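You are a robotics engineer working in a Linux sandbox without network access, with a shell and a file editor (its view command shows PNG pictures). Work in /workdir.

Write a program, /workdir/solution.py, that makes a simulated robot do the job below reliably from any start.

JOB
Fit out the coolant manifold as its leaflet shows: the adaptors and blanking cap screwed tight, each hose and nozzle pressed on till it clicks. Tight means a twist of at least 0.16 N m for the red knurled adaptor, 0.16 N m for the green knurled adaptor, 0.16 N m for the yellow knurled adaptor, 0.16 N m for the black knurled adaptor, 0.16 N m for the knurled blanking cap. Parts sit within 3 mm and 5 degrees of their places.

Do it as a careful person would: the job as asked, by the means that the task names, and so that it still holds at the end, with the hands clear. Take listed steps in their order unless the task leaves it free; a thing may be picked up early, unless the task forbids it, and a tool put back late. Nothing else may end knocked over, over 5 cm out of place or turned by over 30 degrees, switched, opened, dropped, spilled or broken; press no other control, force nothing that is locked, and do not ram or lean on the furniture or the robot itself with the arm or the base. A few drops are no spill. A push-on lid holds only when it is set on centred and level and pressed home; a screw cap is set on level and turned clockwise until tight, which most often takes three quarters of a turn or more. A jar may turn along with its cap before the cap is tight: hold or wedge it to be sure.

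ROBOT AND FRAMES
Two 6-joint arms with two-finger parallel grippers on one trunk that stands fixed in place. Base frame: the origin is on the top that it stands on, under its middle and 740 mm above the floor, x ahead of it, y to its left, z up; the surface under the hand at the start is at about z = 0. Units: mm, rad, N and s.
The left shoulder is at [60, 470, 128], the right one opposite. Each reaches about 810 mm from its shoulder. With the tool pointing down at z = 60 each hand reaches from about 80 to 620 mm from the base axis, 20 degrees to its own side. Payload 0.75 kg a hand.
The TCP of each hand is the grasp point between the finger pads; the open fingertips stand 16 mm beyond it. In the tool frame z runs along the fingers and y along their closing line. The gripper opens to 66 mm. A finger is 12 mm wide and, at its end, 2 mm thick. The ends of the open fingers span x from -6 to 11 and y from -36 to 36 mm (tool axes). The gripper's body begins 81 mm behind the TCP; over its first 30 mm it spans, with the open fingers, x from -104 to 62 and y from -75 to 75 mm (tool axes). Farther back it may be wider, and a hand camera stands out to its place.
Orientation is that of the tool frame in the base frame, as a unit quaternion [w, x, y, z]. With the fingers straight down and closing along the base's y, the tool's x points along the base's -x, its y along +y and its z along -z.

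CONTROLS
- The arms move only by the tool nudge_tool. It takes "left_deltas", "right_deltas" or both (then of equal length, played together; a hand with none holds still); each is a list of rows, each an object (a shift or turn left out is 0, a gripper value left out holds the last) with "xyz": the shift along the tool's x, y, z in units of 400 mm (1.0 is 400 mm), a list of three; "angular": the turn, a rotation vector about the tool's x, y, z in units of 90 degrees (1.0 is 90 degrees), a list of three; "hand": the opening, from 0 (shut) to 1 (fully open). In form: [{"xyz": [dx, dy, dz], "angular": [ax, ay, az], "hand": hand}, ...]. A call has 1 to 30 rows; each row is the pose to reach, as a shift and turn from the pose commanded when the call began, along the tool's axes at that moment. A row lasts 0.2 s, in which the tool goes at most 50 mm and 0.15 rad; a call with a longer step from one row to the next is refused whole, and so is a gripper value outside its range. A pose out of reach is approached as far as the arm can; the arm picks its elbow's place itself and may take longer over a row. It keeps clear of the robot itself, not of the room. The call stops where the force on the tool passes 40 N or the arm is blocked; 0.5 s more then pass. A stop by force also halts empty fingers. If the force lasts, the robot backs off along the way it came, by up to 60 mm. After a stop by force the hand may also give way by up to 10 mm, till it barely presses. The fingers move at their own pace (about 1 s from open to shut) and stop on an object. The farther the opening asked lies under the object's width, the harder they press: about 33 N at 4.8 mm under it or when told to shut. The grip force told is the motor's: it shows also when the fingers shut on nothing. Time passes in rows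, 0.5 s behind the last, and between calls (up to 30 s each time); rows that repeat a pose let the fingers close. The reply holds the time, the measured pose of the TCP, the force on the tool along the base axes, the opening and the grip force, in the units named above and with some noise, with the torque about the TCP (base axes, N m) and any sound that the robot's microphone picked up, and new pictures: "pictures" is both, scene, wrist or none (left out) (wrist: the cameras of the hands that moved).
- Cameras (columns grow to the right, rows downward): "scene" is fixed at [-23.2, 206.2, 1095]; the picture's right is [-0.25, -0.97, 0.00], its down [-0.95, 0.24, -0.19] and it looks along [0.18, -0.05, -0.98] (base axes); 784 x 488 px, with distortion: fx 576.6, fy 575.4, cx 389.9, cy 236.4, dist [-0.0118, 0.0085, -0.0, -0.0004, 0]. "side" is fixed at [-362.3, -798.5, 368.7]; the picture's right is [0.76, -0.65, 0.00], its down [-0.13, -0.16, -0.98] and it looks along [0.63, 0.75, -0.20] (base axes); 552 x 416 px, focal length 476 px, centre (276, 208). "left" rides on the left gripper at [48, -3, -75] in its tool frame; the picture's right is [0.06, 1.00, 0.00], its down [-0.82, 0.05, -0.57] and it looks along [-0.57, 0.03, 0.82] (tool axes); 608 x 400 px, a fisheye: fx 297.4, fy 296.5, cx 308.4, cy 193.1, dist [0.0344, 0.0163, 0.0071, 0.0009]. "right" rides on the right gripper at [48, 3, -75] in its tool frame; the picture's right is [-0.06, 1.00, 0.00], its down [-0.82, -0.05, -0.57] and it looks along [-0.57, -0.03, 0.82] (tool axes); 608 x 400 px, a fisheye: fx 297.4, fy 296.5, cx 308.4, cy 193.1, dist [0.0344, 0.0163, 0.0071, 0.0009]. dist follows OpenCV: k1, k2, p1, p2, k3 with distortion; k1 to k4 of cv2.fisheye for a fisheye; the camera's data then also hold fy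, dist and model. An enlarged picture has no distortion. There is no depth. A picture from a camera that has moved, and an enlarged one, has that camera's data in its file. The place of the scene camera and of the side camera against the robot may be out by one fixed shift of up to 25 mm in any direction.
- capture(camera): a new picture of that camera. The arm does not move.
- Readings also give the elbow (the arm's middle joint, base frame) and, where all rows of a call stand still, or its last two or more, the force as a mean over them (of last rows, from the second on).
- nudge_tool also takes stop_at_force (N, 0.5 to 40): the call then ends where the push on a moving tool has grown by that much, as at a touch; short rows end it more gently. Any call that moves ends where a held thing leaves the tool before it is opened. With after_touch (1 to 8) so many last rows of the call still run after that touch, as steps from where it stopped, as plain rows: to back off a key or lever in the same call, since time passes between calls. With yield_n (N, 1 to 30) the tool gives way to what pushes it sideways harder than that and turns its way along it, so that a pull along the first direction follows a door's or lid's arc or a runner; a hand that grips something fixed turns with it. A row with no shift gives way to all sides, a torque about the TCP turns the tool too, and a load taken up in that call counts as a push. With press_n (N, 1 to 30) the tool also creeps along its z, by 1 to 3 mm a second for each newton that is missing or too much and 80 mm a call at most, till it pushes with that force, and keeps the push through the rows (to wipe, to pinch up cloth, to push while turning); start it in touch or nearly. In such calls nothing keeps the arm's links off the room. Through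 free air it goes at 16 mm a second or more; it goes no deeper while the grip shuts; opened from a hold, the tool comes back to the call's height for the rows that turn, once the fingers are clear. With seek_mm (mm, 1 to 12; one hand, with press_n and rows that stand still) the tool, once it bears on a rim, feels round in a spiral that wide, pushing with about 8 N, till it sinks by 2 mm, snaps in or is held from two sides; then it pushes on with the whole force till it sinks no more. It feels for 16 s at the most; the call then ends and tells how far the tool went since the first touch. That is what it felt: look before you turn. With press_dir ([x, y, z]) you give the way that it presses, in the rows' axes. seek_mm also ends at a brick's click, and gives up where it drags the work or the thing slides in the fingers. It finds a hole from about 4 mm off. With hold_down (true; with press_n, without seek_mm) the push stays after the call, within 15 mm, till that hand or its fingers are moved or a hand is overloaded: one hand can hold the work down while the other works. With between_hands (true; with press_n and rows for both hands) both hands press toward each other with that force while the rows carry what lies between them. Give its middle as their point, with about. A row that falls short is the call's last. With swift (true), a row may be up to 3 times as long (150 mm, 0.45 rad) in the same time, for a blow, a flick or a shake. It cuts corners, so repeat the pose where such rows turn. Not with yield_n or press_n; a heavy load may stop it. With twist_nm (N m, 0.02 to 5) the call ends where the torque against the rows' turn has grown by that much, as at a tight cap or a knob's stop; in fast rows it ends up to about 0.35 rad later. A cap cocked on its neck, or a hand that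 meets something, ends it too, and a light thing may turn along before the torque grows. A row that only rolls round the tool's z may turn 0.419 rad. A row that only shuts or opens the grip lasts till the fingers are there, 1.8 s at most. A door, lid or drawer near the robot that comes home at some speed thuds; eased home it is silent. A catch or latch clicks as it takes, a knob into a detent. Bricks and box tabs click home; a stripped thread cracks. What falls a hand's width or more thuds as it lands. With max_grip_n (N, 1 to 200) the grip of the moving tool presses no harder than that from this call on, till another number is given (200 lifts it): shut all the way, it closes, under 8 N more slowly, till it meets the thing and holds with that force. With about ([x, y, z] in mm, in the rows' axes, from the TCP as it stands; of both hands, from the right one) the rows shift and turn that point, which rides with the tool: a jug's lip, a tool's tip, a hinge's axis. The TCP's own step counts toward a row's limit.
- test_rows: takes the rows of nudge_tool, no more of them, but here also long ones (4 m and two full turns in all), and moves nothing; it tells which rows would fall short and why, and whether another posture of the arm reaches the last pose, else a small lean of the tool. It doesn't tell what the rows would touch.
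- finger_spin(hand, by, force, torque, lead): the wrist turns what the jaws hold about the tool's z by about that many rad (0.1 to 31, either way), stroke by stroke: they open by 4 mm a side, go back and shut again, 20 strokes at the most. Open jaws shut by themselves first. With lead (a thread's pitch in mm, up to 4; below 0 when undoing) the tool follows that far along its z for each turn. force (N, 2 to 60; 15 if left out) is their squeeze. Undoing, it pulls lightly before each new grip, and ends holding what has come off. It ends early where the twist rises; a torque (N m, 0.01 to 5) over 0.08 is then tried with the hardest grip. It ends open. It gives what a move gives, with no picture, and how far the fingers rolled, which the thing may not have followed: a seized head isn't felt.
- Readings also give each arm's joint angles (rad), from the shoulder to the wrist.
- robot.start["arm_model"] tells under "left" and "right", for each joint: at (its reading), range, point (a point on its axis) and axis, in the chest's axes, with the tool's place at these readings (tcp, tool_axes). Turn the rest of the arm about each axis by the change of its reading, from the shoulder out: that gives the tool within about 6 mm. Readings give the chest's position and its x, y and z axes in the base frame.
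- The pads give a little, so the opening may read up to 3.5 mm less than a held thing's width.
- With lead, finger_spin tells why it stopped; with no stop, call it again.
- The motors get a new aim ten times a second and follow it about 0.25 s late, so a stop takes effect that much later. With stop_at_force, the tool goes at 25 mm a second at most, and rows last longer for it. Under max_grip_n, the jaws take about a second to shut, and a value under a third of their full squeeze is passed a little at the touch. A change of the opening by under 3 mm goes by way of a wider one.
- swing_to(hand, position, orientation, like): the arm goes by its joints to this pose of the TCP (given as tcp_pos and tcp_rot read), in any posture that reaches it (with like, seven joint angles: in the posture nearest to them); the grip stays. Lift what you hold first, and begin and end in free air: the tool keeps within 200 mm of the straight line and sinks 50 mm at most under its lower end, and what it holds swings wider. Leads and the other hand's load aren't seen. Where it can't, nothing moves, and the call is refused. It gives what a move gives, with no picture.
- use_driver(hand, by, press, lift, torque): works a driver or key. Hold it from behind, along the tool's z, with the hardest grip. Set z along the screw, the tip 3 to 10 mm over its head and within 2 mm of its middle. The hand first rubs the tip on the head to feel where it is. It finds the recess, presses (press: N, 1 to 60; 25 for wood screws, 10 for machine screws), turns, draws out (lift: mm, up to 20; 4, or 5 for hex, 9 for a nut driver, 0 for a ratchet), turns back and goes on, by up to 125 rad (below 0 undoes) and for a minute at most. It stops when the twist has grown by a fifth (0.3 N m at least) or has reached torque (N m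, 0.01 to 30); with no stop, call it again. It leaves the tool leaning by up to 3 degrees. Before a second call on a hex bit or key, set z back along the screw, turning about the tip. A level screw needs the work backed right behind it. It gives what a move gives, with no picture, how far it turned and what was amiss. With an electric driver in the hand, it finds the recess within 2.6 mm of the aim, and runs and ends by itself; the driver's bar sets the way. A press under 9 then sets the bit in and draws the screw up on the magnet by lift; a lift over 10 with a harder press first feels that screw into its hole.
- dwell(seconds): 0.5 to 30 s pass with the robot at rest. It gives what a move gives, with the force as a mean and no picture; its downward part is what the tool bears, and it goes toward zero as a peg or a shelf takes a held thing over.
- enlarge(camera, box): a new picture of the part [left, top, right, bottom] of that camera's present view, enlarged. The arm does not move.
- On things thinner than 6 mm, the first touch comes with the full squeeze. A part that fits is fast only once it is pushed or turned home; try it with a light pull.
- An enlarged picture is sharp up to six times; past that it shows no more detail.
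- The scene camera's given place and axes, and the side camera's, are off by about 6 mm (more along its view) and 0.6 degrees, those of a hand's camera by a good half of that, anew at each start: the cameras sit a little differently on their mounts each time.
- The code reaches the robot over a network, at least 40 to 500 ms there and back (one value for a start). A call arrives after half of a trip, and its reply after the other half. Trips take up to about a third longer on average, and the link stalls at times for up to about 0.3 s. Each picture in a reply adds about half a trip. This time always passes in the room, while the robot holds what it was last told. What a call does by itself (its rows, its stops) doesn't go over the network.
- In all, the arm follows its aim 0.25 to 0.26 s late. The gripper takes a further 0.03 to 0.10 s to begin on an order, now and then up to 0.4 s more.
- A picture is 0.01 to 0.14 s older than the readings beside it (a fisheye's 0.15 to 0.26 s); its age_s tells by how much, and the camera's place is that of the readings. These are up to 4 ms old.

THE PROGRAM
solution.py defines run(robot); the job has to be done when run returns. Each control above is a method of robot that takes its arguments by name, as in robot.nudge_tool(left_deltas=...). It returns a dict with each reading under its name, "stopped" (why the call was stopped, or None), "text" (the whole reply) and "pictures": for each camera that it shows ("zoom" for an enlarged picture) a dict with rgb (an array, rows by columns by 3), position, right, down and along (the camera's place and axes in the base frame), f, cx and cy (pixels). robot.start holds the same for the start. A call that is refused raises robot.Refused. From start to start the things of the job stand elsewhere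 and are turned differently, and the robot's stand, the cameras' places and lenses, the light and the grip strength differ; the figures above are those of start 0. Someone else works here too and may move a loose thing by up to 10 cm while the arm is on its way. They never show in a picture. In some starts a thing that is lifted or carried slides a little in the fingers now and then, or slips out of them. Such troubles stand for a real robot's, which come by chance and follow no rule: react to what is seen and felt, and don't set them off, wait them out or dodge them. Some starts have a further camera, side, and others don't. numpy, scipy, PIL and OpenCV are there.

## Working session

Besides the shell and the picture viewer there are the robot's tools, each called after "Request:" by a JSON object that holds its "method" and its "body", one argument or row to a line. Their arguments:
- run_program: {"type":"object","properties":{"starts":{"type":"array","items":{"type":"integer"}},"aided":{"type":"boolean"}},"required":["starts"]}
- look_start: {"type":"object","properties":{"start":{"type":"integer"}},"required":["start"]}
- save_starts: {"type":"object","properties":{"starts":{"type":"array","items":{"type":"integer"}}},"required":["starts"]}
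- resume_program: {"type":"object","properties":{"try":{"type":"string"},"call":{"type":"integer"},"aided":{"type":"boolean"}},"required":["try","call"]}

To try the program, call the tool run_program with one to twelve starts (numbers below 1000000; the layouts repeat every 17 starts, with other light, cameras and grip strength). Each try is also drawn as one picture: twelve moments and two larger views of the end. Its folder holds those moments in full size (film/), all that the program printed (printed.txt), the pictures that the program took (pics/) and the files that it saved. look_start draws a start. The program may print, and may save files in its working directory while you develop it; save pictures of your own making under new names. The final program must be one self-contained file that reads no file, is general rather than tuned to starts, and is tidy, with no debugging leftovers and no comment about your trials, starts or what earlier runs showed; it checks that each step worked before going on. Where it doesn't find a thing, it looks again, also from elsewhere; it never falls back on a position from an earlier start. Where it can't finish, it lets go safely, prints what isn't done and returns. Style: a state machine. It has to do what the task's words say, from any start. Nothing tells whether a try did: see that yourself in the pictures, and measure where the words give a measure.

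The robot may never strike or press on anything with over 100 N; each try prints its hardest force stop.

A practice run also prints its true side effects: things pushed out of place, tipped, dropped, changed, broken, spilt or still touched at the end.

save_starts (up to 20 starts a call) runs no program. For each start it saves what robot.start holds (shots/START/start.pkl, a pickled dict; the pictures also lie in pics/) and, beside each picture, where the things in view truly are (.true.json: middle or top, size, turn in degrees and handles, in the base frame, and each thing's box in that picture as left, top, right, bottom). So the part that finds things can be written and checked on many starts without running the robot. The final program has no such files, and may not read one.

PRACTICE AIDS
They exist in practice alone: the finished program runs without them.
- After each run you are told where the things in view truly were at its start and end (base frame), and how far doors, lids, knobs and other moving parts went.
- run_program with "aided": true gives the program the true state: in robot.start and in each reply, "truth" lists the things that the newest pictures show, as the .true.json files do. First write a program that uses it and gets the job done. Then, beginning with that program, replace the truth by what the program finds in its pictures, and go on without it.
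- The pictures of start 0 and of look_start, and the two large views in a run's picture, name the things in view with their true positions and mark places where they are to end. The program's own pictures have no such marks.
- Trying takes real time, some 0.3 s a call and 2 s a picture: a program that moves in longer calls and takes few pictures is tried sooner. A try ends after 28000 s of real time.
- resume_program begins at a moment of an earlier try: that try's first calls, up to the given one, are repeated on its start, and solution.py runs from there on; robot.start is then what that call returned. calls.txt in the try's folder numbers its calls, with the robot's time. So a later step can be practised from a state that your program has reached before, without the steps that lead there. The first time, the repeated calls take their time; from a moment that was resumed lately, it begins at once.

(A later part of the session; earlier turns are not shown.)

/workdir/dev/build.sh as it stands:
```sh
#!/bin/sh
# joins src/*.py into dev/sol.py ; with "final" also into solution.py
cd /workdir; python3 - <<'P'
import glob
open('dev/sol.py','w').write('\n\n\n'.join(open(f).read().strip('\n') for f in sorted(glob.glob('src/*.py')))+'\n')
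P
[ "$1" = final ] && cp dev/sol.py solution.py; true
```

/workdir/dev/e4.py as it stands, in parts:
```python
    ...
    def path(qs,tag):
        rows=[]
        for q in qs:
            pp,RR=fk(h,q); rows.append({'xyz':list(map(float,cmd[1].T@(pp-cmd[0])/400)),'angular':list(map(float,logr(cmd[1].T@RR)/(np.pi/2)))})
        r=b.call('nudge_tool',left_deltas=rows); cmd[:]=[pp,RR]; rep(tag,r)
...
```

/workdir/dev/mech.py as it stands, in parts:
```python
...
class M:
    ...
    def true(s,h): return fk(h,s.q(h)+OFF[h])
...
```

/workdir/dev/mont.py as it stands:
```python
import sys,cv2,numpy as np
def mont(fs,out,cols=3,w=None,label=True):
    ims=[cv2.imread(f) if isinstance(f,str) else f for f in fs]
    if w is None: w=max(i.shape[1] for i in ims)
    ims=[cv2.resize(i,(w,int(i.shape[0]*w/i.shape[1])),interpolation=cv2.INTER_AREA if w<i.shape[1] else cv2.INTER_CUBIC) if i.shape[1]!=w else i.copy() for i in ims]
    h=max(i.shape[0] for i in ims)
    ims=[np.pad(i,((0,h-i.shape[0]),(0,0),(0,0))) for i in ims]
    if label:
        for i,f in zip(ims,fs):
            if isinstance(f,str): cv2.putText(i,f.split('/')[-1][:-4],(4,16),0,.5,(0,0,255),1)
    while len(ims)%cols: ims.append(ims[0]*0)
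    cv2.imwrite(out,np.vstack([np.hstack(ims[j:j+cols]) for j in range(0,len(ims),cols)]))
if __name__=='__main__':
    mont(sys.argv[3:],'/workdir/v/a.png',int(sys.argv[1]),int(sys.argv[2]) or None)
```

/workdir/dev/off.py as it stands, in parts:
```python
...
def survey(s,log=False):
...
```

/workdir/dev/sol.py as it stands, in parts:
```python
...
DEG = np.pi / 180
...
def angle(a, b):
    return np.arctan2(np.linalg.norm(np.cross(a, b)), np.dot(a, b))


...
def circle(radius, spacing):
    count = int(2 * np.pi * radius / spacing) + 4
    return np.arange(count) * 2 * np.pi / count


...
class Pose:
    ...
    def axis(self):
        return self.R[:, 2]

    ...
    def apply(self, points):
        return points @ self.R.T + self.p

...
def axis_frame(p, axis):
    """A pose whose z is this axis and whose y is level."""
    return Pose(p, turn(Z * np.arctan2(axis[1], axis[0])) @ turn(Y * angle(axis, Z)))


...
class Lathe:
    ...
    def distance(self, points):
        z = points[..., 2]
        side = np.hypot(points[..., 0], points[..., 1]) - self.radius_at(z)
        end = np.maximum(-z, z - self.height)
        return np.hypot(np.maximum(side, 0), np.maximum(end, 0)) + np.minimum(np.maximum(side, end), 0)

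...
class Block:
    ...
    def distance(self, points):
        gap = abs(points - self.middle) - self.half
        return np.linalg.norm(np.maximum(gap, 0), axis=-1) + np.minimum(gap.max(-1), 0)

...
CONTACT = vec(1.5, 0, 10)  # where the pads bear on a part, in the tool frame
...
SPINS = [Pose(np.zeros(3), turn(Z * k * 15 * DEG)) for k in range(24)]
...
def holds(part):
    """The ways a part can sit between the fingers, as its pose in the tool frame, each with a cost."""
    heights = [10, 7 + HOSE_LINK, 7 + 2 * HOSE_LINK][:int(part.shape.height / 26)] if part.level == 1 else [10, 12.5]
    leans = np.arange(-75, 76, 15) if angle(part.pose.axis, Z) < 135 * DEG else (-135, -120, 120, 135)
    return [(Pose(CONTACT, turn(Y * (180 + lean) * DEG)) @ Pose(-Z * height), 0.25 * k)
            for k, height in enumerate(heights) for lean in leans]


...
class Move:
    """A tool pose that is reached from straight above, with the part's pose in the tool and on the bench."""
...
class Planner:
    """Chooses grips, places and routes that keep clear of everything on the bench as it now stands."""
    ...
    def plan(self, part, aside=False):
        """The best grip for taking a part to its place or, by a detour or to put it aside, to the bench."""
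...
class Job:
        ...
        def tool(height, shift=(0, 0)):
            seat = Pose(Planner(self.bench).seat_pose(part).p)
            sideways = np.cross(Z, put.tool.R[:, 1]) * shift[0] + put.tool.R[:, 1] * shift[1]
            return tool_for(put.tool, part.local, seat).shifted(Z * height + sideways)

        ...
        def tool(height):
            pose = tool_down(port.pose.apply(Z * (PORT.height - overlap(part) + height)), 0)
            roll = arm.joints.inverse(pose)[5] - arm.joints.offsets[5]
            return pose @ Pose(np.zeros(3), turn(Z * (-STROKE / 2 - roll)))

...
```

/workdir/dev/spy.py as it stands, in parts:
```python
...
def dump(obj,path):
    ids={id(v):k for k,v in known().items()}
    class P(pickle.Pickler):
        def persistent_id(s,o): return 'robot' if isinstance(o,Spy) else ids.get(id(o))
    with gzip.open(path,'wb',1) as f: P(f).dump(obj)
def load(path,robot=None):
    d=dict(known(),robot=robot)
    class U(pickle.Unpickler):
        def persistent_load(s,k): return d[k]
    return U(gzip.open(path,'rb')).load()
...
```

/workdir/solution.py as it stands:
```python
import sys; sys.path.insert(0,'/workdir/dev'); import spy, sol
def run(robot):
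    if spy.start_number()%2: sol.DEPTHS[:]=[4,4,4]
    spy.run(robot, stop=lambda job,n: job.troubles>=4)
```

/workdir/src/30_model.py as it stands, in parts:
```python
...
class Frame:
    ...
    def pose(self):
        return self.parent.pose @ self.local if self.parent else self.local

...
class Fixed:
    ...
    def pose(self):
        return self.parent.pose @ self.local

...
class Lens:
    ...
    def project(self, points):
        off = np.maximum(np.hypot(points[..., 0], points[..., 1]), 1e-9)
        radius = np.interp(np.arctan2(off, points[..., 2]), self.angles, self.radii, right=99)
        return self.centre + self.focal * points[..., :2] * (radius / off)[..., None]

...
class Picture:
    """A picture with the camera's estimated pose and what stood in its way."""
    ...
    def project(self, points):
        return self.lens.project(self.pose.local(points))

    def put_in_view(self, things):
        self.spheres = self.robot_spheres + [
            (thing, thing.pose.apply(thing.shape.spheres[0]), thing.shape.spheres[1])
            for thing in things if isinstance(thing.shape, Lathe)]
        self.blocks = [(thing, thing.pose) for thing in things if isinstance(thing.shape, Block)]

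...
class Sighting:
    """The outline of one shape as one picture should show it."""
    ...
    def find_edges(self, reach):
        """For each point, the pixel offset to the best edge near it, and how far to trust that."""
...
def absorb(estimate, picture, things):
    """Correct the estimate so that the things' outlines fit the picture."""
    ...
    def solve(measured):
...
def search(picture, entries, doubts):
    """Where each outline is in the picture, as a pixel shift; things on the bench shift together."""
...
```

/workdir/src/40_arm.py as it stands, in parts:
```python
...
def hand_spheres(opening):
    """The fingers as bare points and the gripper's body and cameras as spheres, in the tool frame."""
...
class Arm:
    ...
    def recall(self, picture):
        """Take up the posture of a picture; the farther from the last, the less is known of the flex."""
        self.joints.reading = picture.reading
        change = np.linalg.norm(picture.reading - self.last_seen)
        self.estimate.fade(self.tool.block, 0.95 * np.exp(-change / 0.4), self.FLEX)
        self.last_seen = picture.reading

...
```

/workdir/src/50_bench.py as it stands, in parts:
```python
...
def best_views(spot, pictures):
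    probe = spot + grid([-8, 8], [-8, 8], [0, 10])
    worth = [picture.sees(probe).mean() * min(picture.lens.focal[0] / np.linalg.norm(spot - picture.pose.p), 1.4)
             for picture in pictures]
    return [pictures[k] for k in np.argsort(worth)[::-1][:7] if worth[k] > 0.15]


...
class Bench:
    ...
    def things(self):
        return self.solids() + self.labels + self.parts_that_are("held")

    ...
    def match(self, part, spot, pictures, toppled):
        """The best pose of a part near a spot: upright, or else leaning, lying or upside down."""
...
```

```bash
cd /workdir; for s in 0 3 4 7 11; do echo == $s; grep -E "PRINT|REPRESS|heard|SEAT|SNAP" runs/030_start$s/log.txt | grep -vE "adaptor|cap" | sed -E 's/\[[0-9]+ [0-9]+\] +//; s/reply +heard://' | tr '\n' ';' | cut -c1-1500; echo; done
```

```text
== 0
SEAT short hose;SNAP short hose; snap;SEAT long hose;SNAP long hose; snap;SEAT medium hose;SNAP medium hose; snap;SEAT longest hose;SNAP longest hose; snap;SEAT flare nozzle; snap, pop;SNAP flare nozzle;REPRESS ; snap;SNAP short hose;SEAT needle nozzle;SNAP needle nozzle; pop; snap;REPRESS ; pop;SNAP medium hose; snap;REPRESS ; pop;SNAP medium hose; snap;REPRESS ;SNAP needle nozzle; snap, pop;REPRESS ;SNAP medium hose; snap;SEAT stub nozzle; pop; snap;SNAP stub nozzle;REPRESS ;SNAP long hose; snap;SEAT cone nozzle; snap, pop;SNAP cone nozzle;REPRESS ;SNAP longest hose; snap;

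== 3
SEAT long hose; snap;SNAP long hose;SEAT short hose; snap;SNAP short hose;SEAT medium hose; snap;SNAP medium hose;SEAT flare nozzle; snap;SNAP flare nozzle; pop;REPRESS ; snap;SNAP short hose;PRINT carry, needle nozzle: it can't be made out in the fingers;PRINT set_down, needle nozzle: it didn't stay where it was set down;PRINT Not done: the longest hose is loose, not fitted.;PRINT Not done: the cone nozzle is loose, not fitted.;PRINT Not done: the needle nozzle is lost, not fitted.;PRINT Not done: the stub nozzle is loose, not fitted.;

== 4
SEAT long hose;SNAP long hose; snap;SEAT short hose;SNAP short hose; snap;SEAT medium hose;SNAP medium hose; snap;SEAT longest hose;SNAP longest hose; snap;SEAT flare nozzle; snap, pop;SNAP flare nozzle;REPRESS ;SNAP short hose; snap;SEAT needle nozzle;SNAP needle nozzle; snap, pop;REPRESS ;SNAP medium hose; snap;SEAT stub nozzle; snap, pop;SNAP stub nozzle;REPRESS ; snap;SNAP long hose;SEAT cone nozzle;SNAP cone nozzle; pop, snap;REPRESS ; snap;SNAP longest hose;

== 7
SEAT short hose; snap;SNAP short hose;SEAT medium hose; snap;SNAP medium hose;SEAT long hose; snap;SNAP long hose;SEAT longest hose; snap;SNAP longest hose;SEAT flare nozzle; snap, pop;SNAP flare nozzle;REPRESS ; snap;SNAP short hose;SEAT needle nozzle; snap, pop;SNAP needle nozzle;REPRESS ; snap;SNAP medium hose;SEAT stub nozzle; pop; snap;SNAP stub nozzle;REPRESS ; snap;SNAP long hose;PRINT grasp, cone nozzle: the fingers met something;SEAT cone nozzle; snap, pop;SNAP cone nozzle;REPRESS ; snap;SNAP longest hose;

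== 11
SEAT short hose; snap;SNAP short hose;SEAT medium hose; snap;SNAP medium hose;SEAT longest hose; snap;SNAP longest hose;SEAT flare nozzle; snap, pop;SNAP flare nozzle;REPRESS ;SNAP short hose; snap;SEAT needle nozzle;SNAP needle nozzle; pop;PRINT snap, needle nozzle: it didn't click on;REPRESS ;SNAP medium hose; snap;SEAT needle nozzle; pop;SNAP needle nozzle; snap;REPRESS ;SNAP medium hose; snap;SEAT cone nozzle; snap;SNAP cone nozzle;PRINT Not done: the long hose is loose, not fitted.;PRINT Not done: the stub nozzle is loose, not fitted.;
```

```bash
cd /workdir; for s in 7 11; do awk '/ SEAT .*(hose|nozzle)/{p=1} /CHOOSE/{p=0} p' runs/030_start$s/log.txt | grep -vE "settle|VERIFY" | cut -c1-190; done | head -110; cat dev/raw.py; cat shots/*/pics/*scene.true.json 2>/dev/null | head -c 600
```

```text
[408 681] SEAT short hose
[412 685]   look v0.61 s0.92 inhand [ 0.3  0.  20.6] d[0.  0.  0.1] ax[-1.3 -0.2] err[0.6 0.  0.8] tilt 2.1/3 z112 
[421 694]    reply  heard: snap
[423 696]   lower n10 [-0.6  0.8  5.1] ax0.6 [25.7 23.9 20.7 14.  12.1 10.8  6.1  5.8  5.2  5.2  5.2]
[423 696] SNAP short hose
[427 700]   look v1.00 s0.99 err[-0.  -0.1 -0.7] tilt 0.2/0 z87 
[445 729] SEAT medium hose
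[449 733]   look v0.73 s0.90 inhand [ 1.4 -0.1 19.6] d[ 0.1 -0.  -0. ] ax[-0.9 -0.8] err[-0.9  0.2  0.3] tilt 2.7/3 z119 
[463 746]    reply  heard: snap
[466 749]   lower n11 [0.  0.3 4.9] ax0.7 [28.2 28.  23.7 17.9 13.8  8.8  7.9  6.   4.6  4.5  4.5  4.5]
[466 749] SNAP medium hose
[470 754]   look v1.00 s1.00 err[-0.7  0.1  0. ] tilt 0.1/0 z95 
[491 786] SEAT long hose
[493 789]   look v0.80 s0.79 inhand [ 2.4  0.1 20.3] d[ 0.1  0.1 -0. ] ax[ 0.3 -1. ] err[-0.5 -0.5  1. ] tilt 2.4/2 z126 
[503 798]    reply  heard: snap
[507 802]   lower n11 [-1.5 -0.1  5.3] ax0.7 [27.7 28.  24.2 19.6 14.8  9.1  8.6  5.7  5.4  5.4  5.3  5.4]
[507 802] SNAP long hose
[511 807]   look v1.00 s0.97 err[ 0.4 -0.3  0. ] tilt 0.2/0 z104 
[532 837] SEAT longest hose
[535 840]   look v0.57 s0.68 inhand [11.6 -0.  29.1] d[-0.  -0.   0.1] ax[-28.4   0.1] err[-1.8  0.2  0.3] tilt 1.1/0 z130 
[547 851]    reply  heard: snap
[549 853]   lower n13 [-0.6  0.6  4.8] ax0.4 [22.3 19.9 20.  18.9 13.7 10.2  8.9  6.7  6.   5.9  5.8  4.8  4.8  4.8]
[549 853] SNAP longest hose
[553 859]   look v0.69 s1.00 err[-1.1  0.7 -0.6] tilt 0.3/0 z113 
[573 886] SEAT flare nozzle
[578 891]   look v0.66 s0.93 inhand [ 0.2 -0.  18.5] d[ 0.  0. -0.] ax[1.1 0.2] err[-1.3 -0.7  2.2] tilt 2.0/2 z138 
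[590 902]    reply  heard: snap, pop
[592 904]   lower n10 [-0.7  0.4  6.6] ax0.2 [27.3 26.9 21.2 17.1 11.5  9.8  8.3  7.6  6.6  6.6  6.7]
[592 904] SNAP flare nozzle
[596 909]   look v1.00 s0.95 err[-0.1 -0.3  0.1] tilt 0.4/0 z118 
[638 975] SEAT needle nozzle
[641 978]   look v0.73 s0.89 inhand [ 6.4 -0.1 18.8] d[ 0.1 -0.  -0. ] ax[-18.9   0.5] err[ 0.5  2.2 -1.1] tilt 1.9/5 z163 
[654 990]    reply  heard: snap, pop
[656 992]   lower n11 [-0.2  0.3  4.3] ax0.4 [25.6 25.2 22.7 15.3 15.5 12.9  6.2  6.2  6.3  4.5  4.6  4.5]
[656 992] SNAP needle nozzle
[660 996]   look v1.00 s0.69 err[-0.3  0.5 -0.8] tilt 0.2/0 z142 
[705 1071] SEAT stub nozzle
[707 1073]   look v0.66 s0.79 inhand [ 0.9  0.1 18.2] d[-0.  0. -0.] ax[ 1.  -0.4] err[-0.8 -1.2  3.3] tilt 3.3/3 z167 
[715 1081]    reply  heard: pop
[717 1083]    reply  heard: snap
[720 1085]   lower n10 [-0.6  1.5  7.3] ax1.1 [28.6 27.7 24.4 17.9 13.9 10.8  8.5  7.7  7.6  7.4  7.5]
[720 1085] SNAP stub nozzle
[724 1090]   look v1.00 s0.92 err[ 0.4 -0.2 -0.1] tilt 0.6/0 z147 
[819 1263] SEAT cone nozzle
[823 1267]   look v0.60 s0.83 inhand [ 1.6 -0.2 18.5] d[-0.  -0.  -0.4] ax[-0.5  0.2] err[-0.8  0.9  0.7] tilt 3.5/4 z191 
[830 1274]    reply  heard: snap, pop
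[833 1276]   lower n10 [-0.1  0.6  5.5] ax0.3 [25.9 23.6 17.5 14.3  9.6  8.2  6.2  5.   4.9  4.8  4.9]
[833 1276] SNAP cone nozzle
[837 1281]   look v1.00 s0.97 err[-0.8  0.1 -0.1] tilt 0.2/0 z170 
[317 573] SEAT short hose
[320 577]   look v0.62 s0.97 inhand [ 1.3  0.  20.4] d[ 0.  -0.   0.2] ax[-1.2  0.1] err[ 0.4 -0.7 -1.3] tilt 2.0/3 z113 
[328 586]    reply  heard: snap
[331 588]   lower n11 [ 0.1 -0.5  3.7] ax0.1 [29.7 26.1 19.8 17.2 12.5  8.5  8.2  5.8  3.8  3.8  3.7  3.7]
[331 588] SNAP short hose
[335 594]   look v1.00 s0.99 err[ 0.2 -0.1 -0.7] tilt 0.1/0 z87 
[361 630] SEAT medium hose
[364 634]   look v0.82 s0.88 inhand [ 4.7  0.  16.4] d[0.  0.  0.1] ax[-1.  -0.4] err[-0.2  0.   0.1] tilt 2.6/3 z114 
[369 640]    reply  heard: snap
[373 644]   lower n9 [-0.6  0.3  5. ] ax0.4 [23.6 18.1 13.3  9.3  6.7  5.5  5.1  5.   5.   5. ]
[373 644] SNAP medium hose
[377 649]   look v1.00 s0.99 err[ 0.   0.1 -0. ] tilt 0.1/0 z95 
[393 678] SEAT longest hose
[395 681]   look v0.74 s0.56 inhand [13.9 -0.  30.4] d[ 0.1  0.  -0.1] ax[-28.6   0.1] err[-0.8  0.5 -0.1] tilt 3.0/3 z133 
[405 692]    reply  heard: snap
[408 695]   lower n9 [-0.1  0.   4.7] ax0.5 [22.9 18.1 14.  10.2  9.4  5.9  4.7  4.7  4.7  4.7]
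[408 695] SNAP longest hose
[412 700]   look v0.74 s0.99 err[-0.1  0.1 -0.4] tilt 0.2/0 z113 
[431 733] SEAT flare nozzle
[433 736]   look v0.64 s0.96 inhand [ 2.   0.1 18.9] d[ 0.  0. -0.] ax[0.3 0.1] err[-0.4  1.   2.4] tilt 2.2/2 z136 
[441 744]    reply  heard: snap, pop
[444 747]   lower n10 [-0.2 -0.4  7.2] ax0.2 [25.9 25.1 21.5 17.2 12.  10.1  8.6  7.3  7.2  7.1  7.2]
[444 747] SNAP flare nozzle
[448 752]   look v1.00 s0.98 err[ 0.1  0.2 -0.1] tilt 0.5/0 z118 
[488 823] SEAT needle nozzle
[491 827]   look v0.70 s0.61 inhand [-2.8 -0.  25.7] d[-0.5 -0.   1. ] ax[-10.2   0.3] err[ 4.9 -8.4 -9.2] tilt 2.5/13 z174 
[505 842]   lower n10 [ 0.9 -1.3  0.2] ax1.2 [26.8 24.6 18.7 14.6 10.3  7.1  6.6  2.9  2.1  1.6  0.3]
[505 842] SNAP needle nozzle
[509 852]    reply  heard: pop
[509 852] TROUBLE it didn't click on
[509 852] PRINT snap, needle nozzle: it didn't click on
[509 852] RECOVER needle nozzle
[510 854] CARRY needle nozzle
[512 857]   look v0.70 s0.51 inhand [-3.  -0.  25.9] d[-0.2 -0.   0.2] ax[-11.4   0.1] err[ 4.  -9.4 -9.5] tilt 1.0/8 z86 
[512 857] SET_DOWN needle nozzle
[519 866]   lower n6 [-1.3  1.6  0.7] ax0.9 [19.9 12.9  9.7  6.1  4.6  4.1  0.7]
[522 870]   look v1.00 s0.68 err[ 0.4 -0.8  0.1] tilt 0.1/0 z25 
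[559 926] SEAT needle nozzle
[561 928]   look v0.71 s0.68 inhand [-0.7 -0.1 27.1] d[-0.8 -0.   3.1] ax[-6.3 -0.3] err[ 3.9 -4.5 -6.5] tilt 1.2/7 z170 
[574 942]    reply  heard: pop
[574 942]   lower n8 [0.9 0.  0. ] ax0.1 [25.9 23.5 18.6 13.   9.8  6.1  4.8  3.2  0. ]
[574 942] SNAP needle nozzle
[575 945]    reply  heard: snap
[579 951]   look v1.00 s0.60 err[ 0.2 -0.1 -0.9] tilt 0.4/0 z142 
[618 1022] SEAT cone nozzle
[622 1026]   look v0.73 s0.75 inhand [-1.3  0.  17.9] d[-0.1 -0.   0.3] ax[14.5  0.1] err[-1.3  0.5 -0.3] tilt 4.8/5 z194 
[634 1039]    reply  heard: snap
[637 1042]   lower n10 [-0.4  0.2  4.8] ax0.6 [27.4 24.4 20.1 13.8 11.8  7.3  5.9  4.9  4.8  4.8  4.8]
[637 1042] SNAP cone nozzle
[641 1047]   look v1.00 s0.89 err[-0.5 -0.  -0.7] tilt 0.2/0 z171 
# bare joint-space helper for experiments on resumed tries
import sys; sys.path.insert(0,'/workdir/dev')
from sol import *
np.set_printoptions(precision=2,suppress=True,linewidth=200)
class Raw:
    def __init__(s,robot,h,r=None):
        s.robot,s.h=robot,h; s.side=1 if h=='left' else -1; s.J=Joints(Estimate(),vec(60,470*s.side,128.2)); s.r=r or robot.start; s.p0=s.p; s.heard=""
    @property
    def q(s): return np.delete(s.r[s.h+'_joint angles'],2)*vec(-s.side,1,1,-s.side,1,-s.side)
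    @property
    def p(s): return np.array(s.r[s.h+'_tcp_pos'])
    @property
    def F(s): return np.array(s.r[s.h+'_force'])
    @property
    def pose(s): return s.J.forward(s.q)
    def call(s,rows,tag='',**kw):
        s.r=s.robot.nudge_tool(**{s.h+'_deltas':rows},**kw); s.heard=' '.join(l for l in s.r['text'].split('\n') if 'heard' in l)
        if tag is not None: s.show(tag)
    def show(s,tag): print(tag,s.p-s.p0,'F',s.F,'T',np.array(s.r[s.h+'_ft_torque']),s.r[s.h+'_opening'],s.heard,(s.r['stopped'] or '')[:50])
    def joints(s,dq,tag=''):
        d=s.pose.inverse()@s.J.forward(s.q+vec(*dq)/1000); s.call([{'xyz':(d.p/400).tolist(),'angular':(rotvec(d.R)/(np.pi/2)).tolist()}],tag)
    def shift(s,v,tag='',n=1,**kw):
        d=s.pose.R.T@vec(*v); s.call([{'xyz':(d/400*(k+1)/n).tolist()} for k in range(n)],tag,**kw)
    def press(s,f,tag='',n=8,**kw): s.call([{}]*n,tag,press_n=f,press_dir=(s.pose.R.T@-Z).tolist(),**kw)
    def grip(s,o,tag='',**kw): s.call([{'hand':o/66}]*2,tag,**kw)
    def until(s,dq,test,tag,most=24):
        z=[]
        for k in range(most):
            s.joints(dq,None); z.append(round(s.F[2]))
            if s.heard: s.show(f'   {tag} step{k}')
            if test(): break
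        s.show(f'{tag} n{k+1}')
    def pull(s,f=10,tag='pull'):
        z=s.p[2]; s.until((0,-8,0,0,0,0),lambda: s.F[2]<-f or s.p[2]-z>6,tag)
    def push(s,f=8,tag='push'): s.until((0,8,0,0,0,0),lambda: s.F[2]>f,tag)
{"time_s": 0.0, "things": [{"name": "red knurled adaptor", "centre": [390.0, 36.0, 16.0], "size": [26.0, 26.0, 31.0], "yaw": -17.0, "tilt": 0, "foot_top_z": [0.0, 31.0], "box": [414, 104, 428, 119]}, {"name": "longest hose", "centre": [355.0, -122.0, 60.0], "size": [22.0, 21.0, 96.0], "yaw": -84.0, "tilt": 0, "foot_top_z": [12.0, 108.0], "box": [496, 85, 515, 113]}, {"name": "cone nozzle", "centre": [147.0, 130.0, 18.0], "size": [22.0, 22.0, 36.0], "yaw": -60.0, "tilt": 0, "foot_top_z": [0.0, 36.0], "box": [400, 231, 412, 244]}, {"name": "green knurled adaptor", "centre": [91.0, -11.0, 16.0], 
```

```bash
cd /workdir; cat > dev/why.py <<'P'
# why is there no pick for a part: why.py STATEFILE "part name"
import sys,time; sys.path.insert(0,'/workdir/dev')
import spy; from sol import *
job,truth=spy.load(sys.argv[1]); b=job.bench; p=b.parts[sys.argv[2]]; pl=Planner(b)
print('part',p.pose.p,p.pose.axis,'in manifold',b.manifold.pose.local(p.pose.p),'manifold',b.manifold.pose.p,[ (q.name,q.status) for q in b.parts.values() if q.status!='fitted'])
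def name(t): return getattr(t,'name',None) or (type(t.shape).__name__+str(getattr(t.shape,'half',getattr(t.shape,'radius',''))))
t0=time.time(); k,u=pl.plan(p); print('plan',k and (k.arm.name,k.cost,u.cost,u.onto_carrier),'%.1fs'%(time.time()-t0))
rows=[]
for arm in b.arms:
  for local,extra in holds(p):
    for i,spin in enumerate(SPINS):
      for room in (20,10):
        m=Move(arm,local,axis_frame(p.pose.p,p.pose.axis)@spin,2*p.shape.radius+room,50); c,r=hand_spheres(m.opening); c=m.tool.apply(c)
        if angle(m.tool.axis,-Z)>80*DEG or (c[:,2]-r).min()<1 or arm.solve(m.tool,.12) is None: continue
        C=np.vstack([c+Z*z for z in range(0,50,9)]); R=np.tile(r,6)
        g=[((t.shape.distance(ps.local(C))-R).min(),name(t)) for t,ps in pl.solids]; g.sort()
        rows.append((round(g[0][0],1),g[0][1],arm.name,round(np.arctan2(-local.axis[0],-local.axis[2])/DEG),i*15,room,round(np.linalg.norm(local.p-CONTACT))))
rows.sort(key=lambda r:-r[0])
for r in rows[:int(sys.argv[3]) if len(sys.argv)>3 else 6]: print(r)
P
dev/build.sh; ls runs/030_start2/state*|sed -n '1p;$p';  python3 dev/why.py runs/030_start2/state0038.gz "stub nozzle"; python3 dev/why.py $(ls runs/030_start2/state*|tail -1) "stub nozzle" 3; f=$(ls runs/030_start11/state*|head -1); python3 dev/why.py $f "black adaptor"; python3 dev/why.py $f "stub nozzle"
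```

```text
runs/030_start2/state0038.gz
runs/030_start2/state0782.gz
part [379.3 -12.8  -0.1] [0. 0. 1.] in manifold [ 36.5 -36.5  -0.1] manifold [342.5  23.2   0. ] [('red adaptor', 'loose'), ('longest hose', 'loose'), ('cone nozzle', 'loose'), ('green adaptor', 'loose'), ('medium hose', 'loose'), ('needle nozzle', 'loose'), ('blanking cap', 'loose'), ('yellow adaptor', 'loose'), ('short hose', 'loose'), ('flare nozzle', 'loose'), ('black adaptor', 'loose'), ('long hose', 'loose'), ('stub nozzle', 'loose')]
plan ('right', np.float64(3.3904836055385634), np.float64(1.3011333948780426), True) 1.0s
(np.float64(3.0), 'Block[13.  8. 13.]', 'right', 15, 135, 10, 10)
(np.float64(3.0), 'Block[13.  8. 13.]', 'right', 15, 135, 10, 12)
(np.float64(2.9), 'Block[ 20.3 135.   17.5]', 'left', 0, 150, 10, 12)
(np.float64(2.9), 'Block[ 20.3 135.   17.5]', 'right', 0, 150, 10, 12)
(np.float64(2.6), 'Block[13.  8. 13.]', 'right', -15, 315, 10, 12)
(np.float64(2.5), 'Block[ 20.3 135.   17.5]', 'left', 0, 330, 10, 12)
part [378.  -11.3   0.1] [-0.  0.  1.] in manifold [ 35.8 -35.8   0.1] manifold [341.8  24.    0. ] [('stub nozzle', 'loose')]
plan None 1.2s
(np.float64(0.2), 'Block[ 20.3 135.   17.5]', 'right', 45, 330, 10, 10)
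(np.float64(0.2), 'Block[ 20.3 135.   17.5]', 'right', 45, 330, 10, 12)
(np.float64(-1.1), 'Block[ 20.3 135.   17.5]', 'right', 30, 330, 10, 10)
part [321.6 191.7  -0.2] [ 0. -0.  1.] in manifold [34.4 70.2 -0.2] manifold [287.5 121.3  -0. ] [('red adaptor', 'loose'), ('longest hose', 'loose'), ('cone nozzle', 'loose'), ('green adaptor', 'loose'), ('medium hose', 'loose'), ('needle nozzle', 'loose'), ('blanking cap', 'loose'), ('yellow adaptor', 'loose'), ('short hose', 'loose'), ('flare nozzle', 'loose'), ('black adaptor', 'loose'), ('long hose', 'loose'), ('stub nozzle', 'loose')]
plan None 0.8s
(np.float64(-1.5), 'Block[ 20.3 135.   17.5]', 'left', 30, 165, 20, 10)
(np.float64(-1.5), 'Block[ 20.3 135.   17.5]', 'left', 30, 165, 20, 12)
(np.float64(-1.8), 'Block[10. 12.  6.]', 'left', 45, 165, 10, 12)
(np.float64(-2.0), 'Block[10. 12.  6.]', 'left', -30, 345, 10, 13)
(np.float64(-2.2), 'Block[ 20.3 135.   17.5]', 'left', 45, 165, 20, 10)
(np.float64(-2.2), 'Block[ 20.3 135.   17.5]', 'left', 45, 165, 20, 12)
part [336.   90.2  -0.1] [0. 0. 1.] in manifold [ 48.3 -31.4  -0.1] manifold [287.5 121.3  -0. ] [('red adaptor', 'loose'), ('longest hose', 'loose'), ('cone nozzle', 'loose'), ('green adaptor', 'loose'), ('medium hose', 'loose'), ('needle nozzle', 'loose'), ('blanking cap', 'loose'), ('yellow adaptor', 'loose'), ('short hose', 'loose'), ('flare nozzle', 'loose'), ('black adaptor', 'loose'), ('long hose', 'loose'), ('stub nozzle', 'loose')]
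plan ('left', np.float64(2.0053738881492427), np.float64(1.185383071357147), True) 1.1s
(np.float64(5.1), 'stub nozzle', 'left', -15, 255, 10, 12)
(np.float64(5.1), 'stub nozzle', 'right', 30, 60, 10, 10)
(np.float64(5.1), 'stub nozzle', 'right', 30, 60, 10, 12)
(np.float64(5.0), 'Block[13.  8. 13.]', 'left', 15, 90, 20, 10)
(np.float64(5.0), 'stub nozzle', 'left', 15, 90, 10, 10)
(np.float64(5.0), 'stub nozzle', 'left', 15, 75, 10, 12)
```

```bash
cd /workdir; ls shots; python3 - <<'P'
import json,glob,numpy as np
for s in range(17):
    fs=glob.glob(f'shots/{s}/pics/*.true.json')
    T={}
    for f in fs:
        for t in json.load(open(f))['things']: T[t['name']]=t
    if s==0: print(list(T))
    man=[t for n,t in T.items() if 'manifold' in n and 'leaflet' not in n]
    if not man: print(s,'nomanifold'); continue
    m=man[0]; c=np.array(m['centre'][:2]); a=np.radians(m['yaw']); 
    out=[]
    for n,t in T.items():
        if any(k in n for k in('adaptor','hose','nozzle','cap')):
            d=np.array(t['centre'][:2])-c; u=np.array([np.cos(a)*d[0]+np.sin(a)*d[1],-np.sin(a)*d[0]+np.cos(a)*d[1]])
            if m['size'][0]>m['size'][1]: u=u[::-1]
            if abs(u[0])<70 and abs(u[1])<175 or t['tilt']>3: out.append(f"{n.replace('knurled ','')}{u.round()} t{t['tilt']} z{t['centre'][2]:.0f}")
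    print(s,m['centre'],m['size'],m['yaw'],'; '.join(out))
P
```

```text
0
1
10
11
12
13
14
15
16
2
3
4
5
6
7
8
9
['red knurled adaptor', 'longest hose', 'cone nozzle', 'green knurled adaptor', 'medium hose', 'needle nozzle', 'yellow knurled adaptor', 'short hose', 'flare nozzle', 'black knurled adaptor', 'long hose', 'stub nozzle', 'knurled blanking cap', 'wheel arbor', 'knurled nut', 'wheel pack leaflet']
0 nomanifold
1 nomanifold
2 nomanifold
3 nomanifold
4 nomanifold
5 nomanifold
6 nomanifold
7 nomanifold
8 nomanifold
9 nomanifold
10 nomanifold
11 nomanifold
12 nomanifold
13 nomanifold
14 nomanifold
15 nomanifold
16 nomanifold
```

```bash
cd /workdir; cat > dev/mkb.py <<'P'
# surveys the recorded starts offline and stores the benches with their pictures
import sys; sys.path.insert(0,'/workdir/dev')
import off,spy; from sol import *
for s in map(int,sys.argv[1:]):
    b,pics,truth=off.survey(s)
    for a in b.arms: a.link=None
    spy.dump((b,truth),f'/workdir/benches/b{s%17}.gz')
    for p in pics: p.lab=p.lab.astype(np.float16)
    spy.dump((b,truth,pics),f'/workdir/benches/p{s%17}.gz')
P
mkdir -p benches; export OMP_NUM_THREADS=1 OPENBLAS_NUM_THREADS=1; (python3 dev/mkb.py 17 18 19 20 21 22 23 24 25 > /tmp/a.txt 2>&1 &  python3 dev/mkb.py 26 27 28 29 30 31 32 33 > /tmp/b.txt 2>&1; wait); cat /tmp/a.txt /tmp/b.txt
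```

```text
17 fx48 30s scale 1.006 yaw -0.1 mad [0.1 0.1 0.3] 
18 fx48 54s scale 1.005 yaw 0.6 mad [0.1 0.3 0.4] needle nozzle:[ 0.2 -0.3 -0.3]t0/0 s0.57 v5.0
19 fx48 53s scale 1.007 yaw 0.6 mad [0.1 0.1 0.1] 
20 fx48 37s scale 1.005 yaw -0.4 mad [0.1 0.1 0.5] 
21 fx48 39s scale 1.007 yaw 0.4 mad [0.2 0.1 0.2] 
22 fx48 34s scale 1.006 yaw 0.0 mad [0.1 0.2 0.5] stub nozzle:BAD[ 0.4 -0.7 -3. ]t115/113 s0.86 v5.0
23 fx48 48s scale 1.005 yaw 0.3 mad [0.3 0.1 0.4] needle nozzle:[ 0.3  0.  -0.7]t1/0 s0.60 v6.6
24 fx48 36s scale 1.004 yaw 0.6 mad [0.1 0.1 0.3] 
25 fx48 36s scale 1.006 yaw 0.4 mad [0.1 0.3 0.4] 
26 fx48 42s scale 1.005 yaw 0.2 mad [0.1 0.1 0.4] 
27 fx48 32s scale 1.006 yaw 0.4 mad [0.2 0.2 0.4] 
28 fx48 36s scale 1.004 yaw 0.4 mad [0.1 0.1 0.4] 
29 fx48 42s scale 1.005 yaw 0.1 mad [0.1 0.1 0.4] 
30 fx48 48s scale 1.006 yaw -0.9 mad [0.1 0.2 0.4] 
31 fx48 37s scale 1.006 yaw 0.4 mad [0.1 0.2 0.4] 
32 fx48 35s scale 1.005 yaw -0.2 mad [0.1 0.1 0.4] 
33 fx48 32s scale 1.007 yaw 0.2 mad [0.2 0.2 0.3] 
```

```bash
cd /workdir; cat > /tmp/l.py <<'P'
import sys; sys.path.insert(0,'/workdir/dev')
import spy,off; from sol import *; from mont import mont
ims=[]
for s in range(17):
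    b,truth,pics=spy.load(f'benches/p{s}.gz'); pl=Planner(b); out=[]
    for p in b.parts.values():
        u=b.manifold.pose.local(p.middle); t=angle(p.pose.axis,Z)/DEG
        if abs(u[0])<62 and abs(u[1])<170 or t>3:
            k,m=pl.plan(p); out.append(f"{p.name}{u.round()} t{t:.0f} "+('NONE' if not k else '%.1f%s'%(k.cost,'f' if m.onto_carrier else 'b')))
            if not k or k.cost>3.5:
                for q in pics: q.lab=q.lab.astype(np.float32); q.put_in_view(b.things())
                for q in best_views(p.middle,pics[1:])[:2]:
                    c=q.project(p.middle); im=(cv2.cvtColor(q.lab,cv2.COLOR_LAB2BGR)*255).clip(0,255).astype(np.uint8)
                    im=cv2.resize(cv2.getRectSubPix(im,(120,120),tuple(map(float,c))),(300,300),interpolation=cv2.INTER_CUBIC); cv2.putText(im,f'{s} {p.name}',(3,14),0,.5,(0,0,255)); ims.append(im)
    print(s,b.manifold.pose.p.round(),'; '.join(out))
mont(ims,'v/a.png',6)
P
python3 /tmp/l.py
```

```text
0 [239.  69.  -0.] 
1 [339.  21.   0.] long hose[  86. -113.   11.] t89 3.1f
2 [343.  23.   0.] stub nozzle[ 36. -36.  12.] t0 3.6b
3 [335.  18.   0.] stub nozzle[43. 37. 12.] t0 2.6f
4 [336.  20.   0.] stub nozzle[ 60. -22.  12.] t0 1.3f
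5 [337.  67.  -0.] needle nozzle[-43.  33.  24.] t0 1.3f; stub nozzle[-121. -322.    8.] t115 4.2f
6 [340.  19.  -0.] needle nozzle[-35.  31.  24.] t1 1.7f; flare nozzle[ -12. -154.   29.] t24 1.4f; stub nozzle[-59. -27.  12.] t0 0.9f
7 [283.  21.   0.] yellow adaptor[ 11. 152.  16.] t0 1.6f
8 [340.  19.  -0.] needle nozzle[ 38. -43.  24.] t0 2.3f; blanking cap[ 44. 122.  11.] t14 1.6f; long hose[  40. -152.   39.] t0 2.9f
9 [287.  70.  -0.] medium hose[ 146. -258.   10.] t91 1.6b; blanking cap[-59. -19.   8.] t0 0.9f; long hose[ -54. -140.   40.] t0 0.9f; stub nozzle[-188. -286.   11.] t113 NONE
10 [334.  21.   0.] cone nozzle[ 197. -255.    7.] t111 NONE; yellow adaptor[-119.  226.   13.] t90 2.7f
11 [287. 122.   0.] black adaptor[35. 70. 15.] t0 NONE; stub nozzle[ 48. -31.  12.] t0 1.9f
12 [339.  18.   0.] red adaptor[ 55. 124.  13.] t93 3.1f; short hose[-132. -239.   11.] t90 3.2f
13 [338.  16.   0.] needle nozzle[ 203. -241.    6.] t104 NONE; black adaptor[ -9. 290.  19.] t30 1.1f
14 [341.  73.  -0.] yellow adaptor[34. 73. 15.] t0 NONE; flare nozzle[-41. 115.  18.] t1 1.3b; stub nozzle[  27. -156.   12.] t0 2.8f
15 [338. 116.  -0.] black adaptor[-39. 130.  16.] t0 1.0f
16 [338.  20.   0.] yellow adaptor[-37.  34.  16.] t0 1.4f
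```

View /workdir/v/a.png

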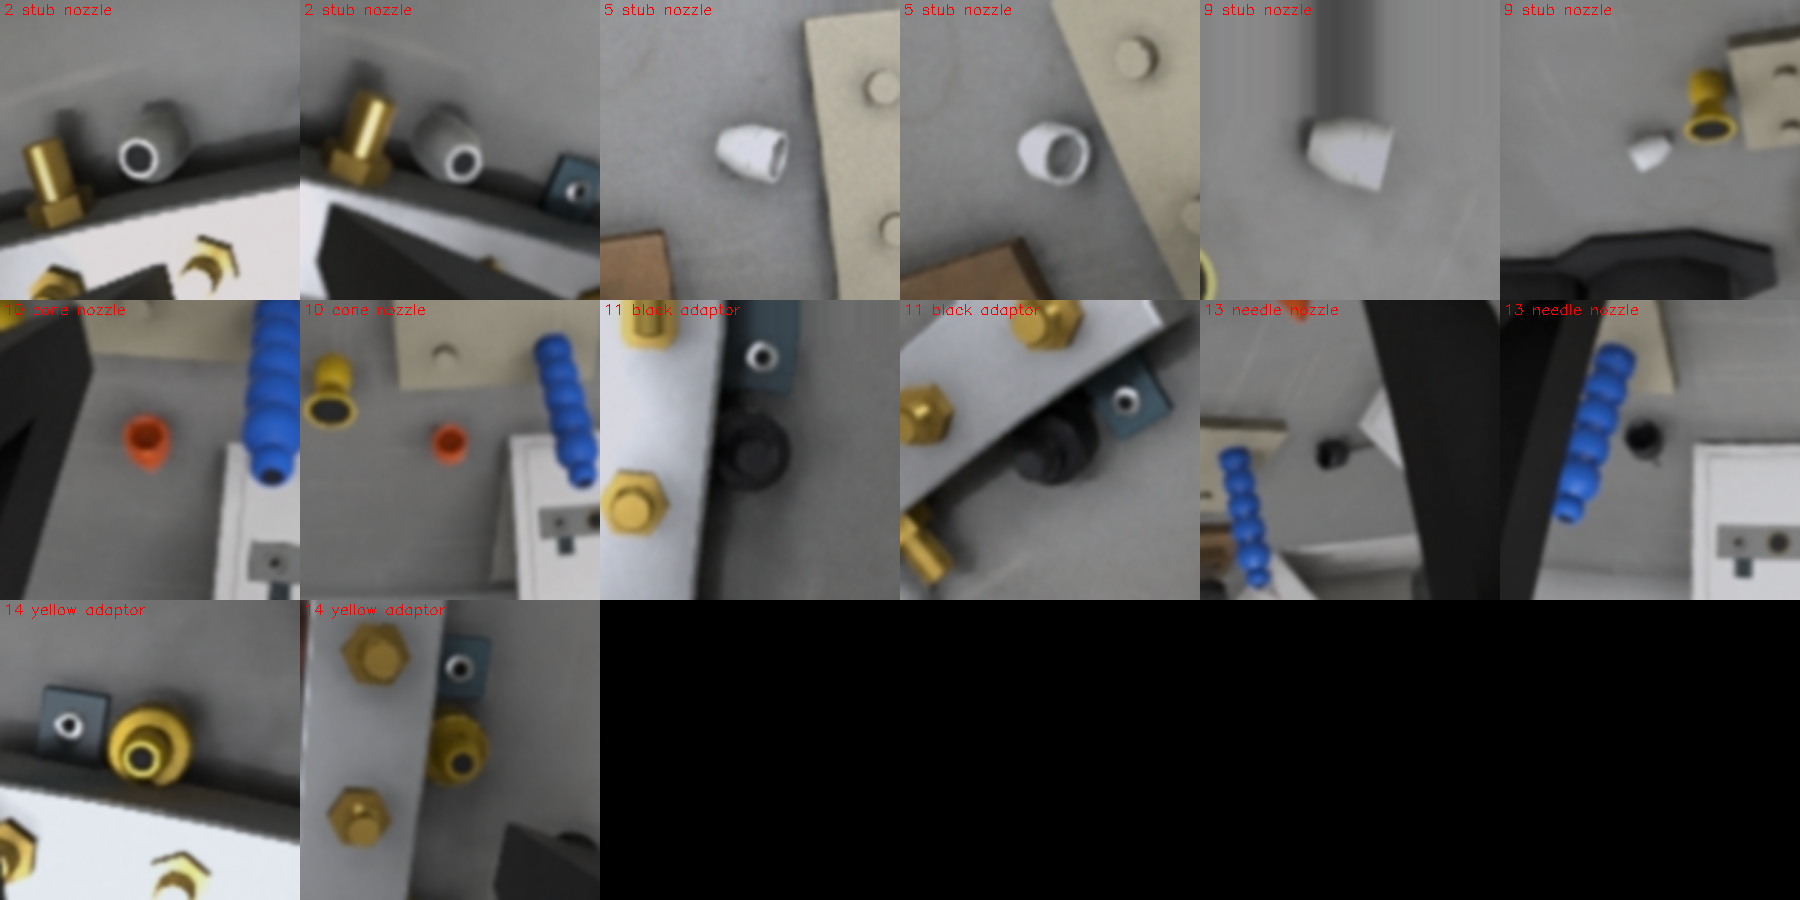

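```bash
cd /workdir; python3 - <<'P'
import pickle,numpy as np,re,glob
np.set_printoptions(precision=1,suppress=True)
for n,h,kw,r in pickle.load(open('runs/030_start3/moves.pkl','rb')):
    if 118<=n<=129: print(n,len(kw[h+'_deltas']),np.array(r[h+'_tcp_pos']),np.array(r[h+'_force']),r[h+'_opening'])
for f in sorted(glob.glob('runs/030_start*/log.txt')):
    st='';out=[]
    for l in open(f):
        m=re.match(r'\[(\d+) \d+\] ([A-Z_]+) (.*)',l)
        if m: st=m.group(2)+' '+m.group(3)
        if st.startswith('SEAT') and ('adaptor' in st or 'cap' in st):
            if ' look ' in l: e=re.search(r'err\[(.*?)\]',l).group(1).split()[2]
            if ' lower ' in l: out.append(st.split()[1]+' %.1f(e%s)'%(float(re.search(r'n\d+ \[(.*?)\]',l).group(1).split()[2])-4,e))
    print(f[5:16],'; '.join(out))
P
grep -A12 "GRASP cone" runs/030_start7/log.txt | head -5 | cut -c1-200; grep -B6 "GRASP cone" runs/030_start7/log.txt | head -7 | cut -c1-200
```

```text
118 1 [338.6 126.6  66. ] [-0.1 -0.5  6.3] 24.8
119 1 [338.6 126.6  66. ] [-0.7 -0.1 10.1] 24.8
120 1 [338.6 126.6  65.9] [-6.   6.  10.4] 24.8
121 1 [338.6 126.6  65.9] [-7.4  7.2 13.1] 24.8
122 1 [338.6 126.6  65.9] [-0.5  0.4 10.7] 24.8
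123 6 [336.9 128.7  75.9] [ -2.6   1.4 -17.1] 24.4
124 2 [336.6 129.   76. ] [ 5.2 -9.4 -9.5] 24.4
125 2 [336.5 129.1  76.1] [  3.4  -6.7 -10.7] 24.4
126 2 [336.6 128.9  76.1] [ 5.1 -9.  -9.7] 24.4
127 1 [341.4 121.7  91.8] [ 3.  -3.6 -2.5] 12.1
128 1 [346.6 123.6 100.4] [-1.1  0.3  0.3] 0.0
129 2 [346.6 123.6 100.4] [-1.8  0.5  0.9] 40.0
030_start0/ red 1.4(e1.3); green 2.2(e2.9); blanking -0.8(e-0.6); yellow 0.5(e0.5); black 0.5(e1.1)
030_start11 red -0.3(e0.4); green -0.2(e0.3); blanking -0.9(e-1.1); yellow 0.2(e0.7)
030_start2/ red 1.8(e2.8); green 0.3(e1.4); blanking 2.3(e-1.1); yellow 1.0(e1.6); black 0.0(e1.5)
030_start3/ red 3.0(e3.9); green 0.6(e1.); blanking -1.1(e-1.4); yellow 0.9(e1.); black -0.3(e0.8)
030_start4/ red 0.7(e1.5); green 1.5(e1.7); blanking -1.7(e-1.); yellow 0.3(e0.7); black 0.1(e1.1)
030_start7/ red 1.8(e2.2); green -0.1(e1.); blanking -1.2(e-1.3); yellow 1.6(e1.5); black -1.7(e-1.3)
[753 1139] GRASP cone nozzle
[761 1146]   lower n8 [0.8 0.4 5.1] ax0.2 [16.5 14.7 12.1 11.5 11.4  7.6  7.6  6.6  5. ]
[761 1146] TROUBLE the fingers met something
[761 1146] PRINT grasp, cone nozzle: the fingers met something
[761 1146] RECOVER cone nozzle
[743 1120]  plan cone nozzle left at [407.2  20.3  -0.1] tilt 0 lean -0 h 10 open 41.5 cost 1.1 0.9 fit
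[743 1120] APPROACH cone nozzle
[747 1134]   settle1.5 n1 [-6.2  1.   0.5] -> [ 0.7 -0.1 -1. ] ax0.4
[748 1134]   look v1.00 s0.97 err[0.5 1.8 0. ] tilt 0.1/0 z18 
[752 1139]   settle1.5 n4 [ 0.7 -1.5 31.7] -> [ 0.9  0.1 -1.3] ax0.3
[753 1139]   look v1.00 s0.98 err[-0.   1.9  0. ] tilt 0.1/0 z18 
[753 1139] GRASP cone nozzle
```

```bash
cd /workdir; cat > dev/relook.py <<'P'
# loads a look dump: job, truth, picture (before absorb)
import sys; sys.path.insert(0,'/workdir/dev')
import spy; from sol import *
def relook(path):
    job,truth,lab,v=spy.load(path); pic=Picture.__new__(Picture); vars(pic).update(v); pic.lab=lab.astype(np.float32); return job,truth,pic
def crop(pic,part,size=130,out=420,pose=None,gamma=.6):
    pic.pose=pic.camera.pose; pose=pose or part.pose
    im=((cv2.cvtColor(pic.lab,cv2.COLOR_LAB2BGR).clip(0,1))**gamma*255).astype(np.uint8); s=Sighting(pic,part.shape,pose,part)
    c=(s.pixels.min(0)+s.pixels.max(0))/2; k=out/size; M=np.array([[k,0,out/2-k*c[0]],[0,k,out/2-k*c[1]]]); im=cv2.warpAffine(im,M,(out,out),flags=cv2.INTER_CUBIC)
    for u,w in zip(s.pixels,s.find_edges(1.2)[1]): cv2.circle(im,tuple(np.round((M@np.r_[u,1])*16).astype(int)),20,(255,0,255) if w<.5 else (255,255,0),-1,cv2.LINE_AA,4)
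    return im
P
cat > /tmp/n.py <<'P'
import sys; sys.path.insert(0,'/workdir/dev')
from relook import *; from mont import mont
ims=[]
for f in ['030_start3/look0692','030_start0/look0605','030_start11/look0486','030_start4/look0626']:
    job,truth,pic=relook('runs/'+f+'.gz'); p=job.part; pic.arm.recall(pic); pic.pose=pic.camera.pose; pic.put_in_view(job.bench.things()); ims.append(crop(pic,p,150,450))
    print(truth['needle nozzle']['size'],p.local.p)
for f in ['030_start3/look0711','030_start7/look0660','030_start11/look0579','030_start11/look0522']:
    job,truth,pic=relook('runs/'+f+'.gz'); p=job.part; job.bench.absorb(pic); ims.append(crop(pic,p,150,450))
mont(ims,'v/a.png',4)
P
python3 /tmp/n.py
```

```text
[22.0, 22.0, 50.0] [-1.5  0.  18.5]
[22.0, 22.0, 50.0] [ 0.3 -0.  17.6]
[22.0, 22.0, 50.0] [-0.3 -0.  16.8]
[22.0, 22.0, 50.0] [-0.9 -0.  19.2]
```

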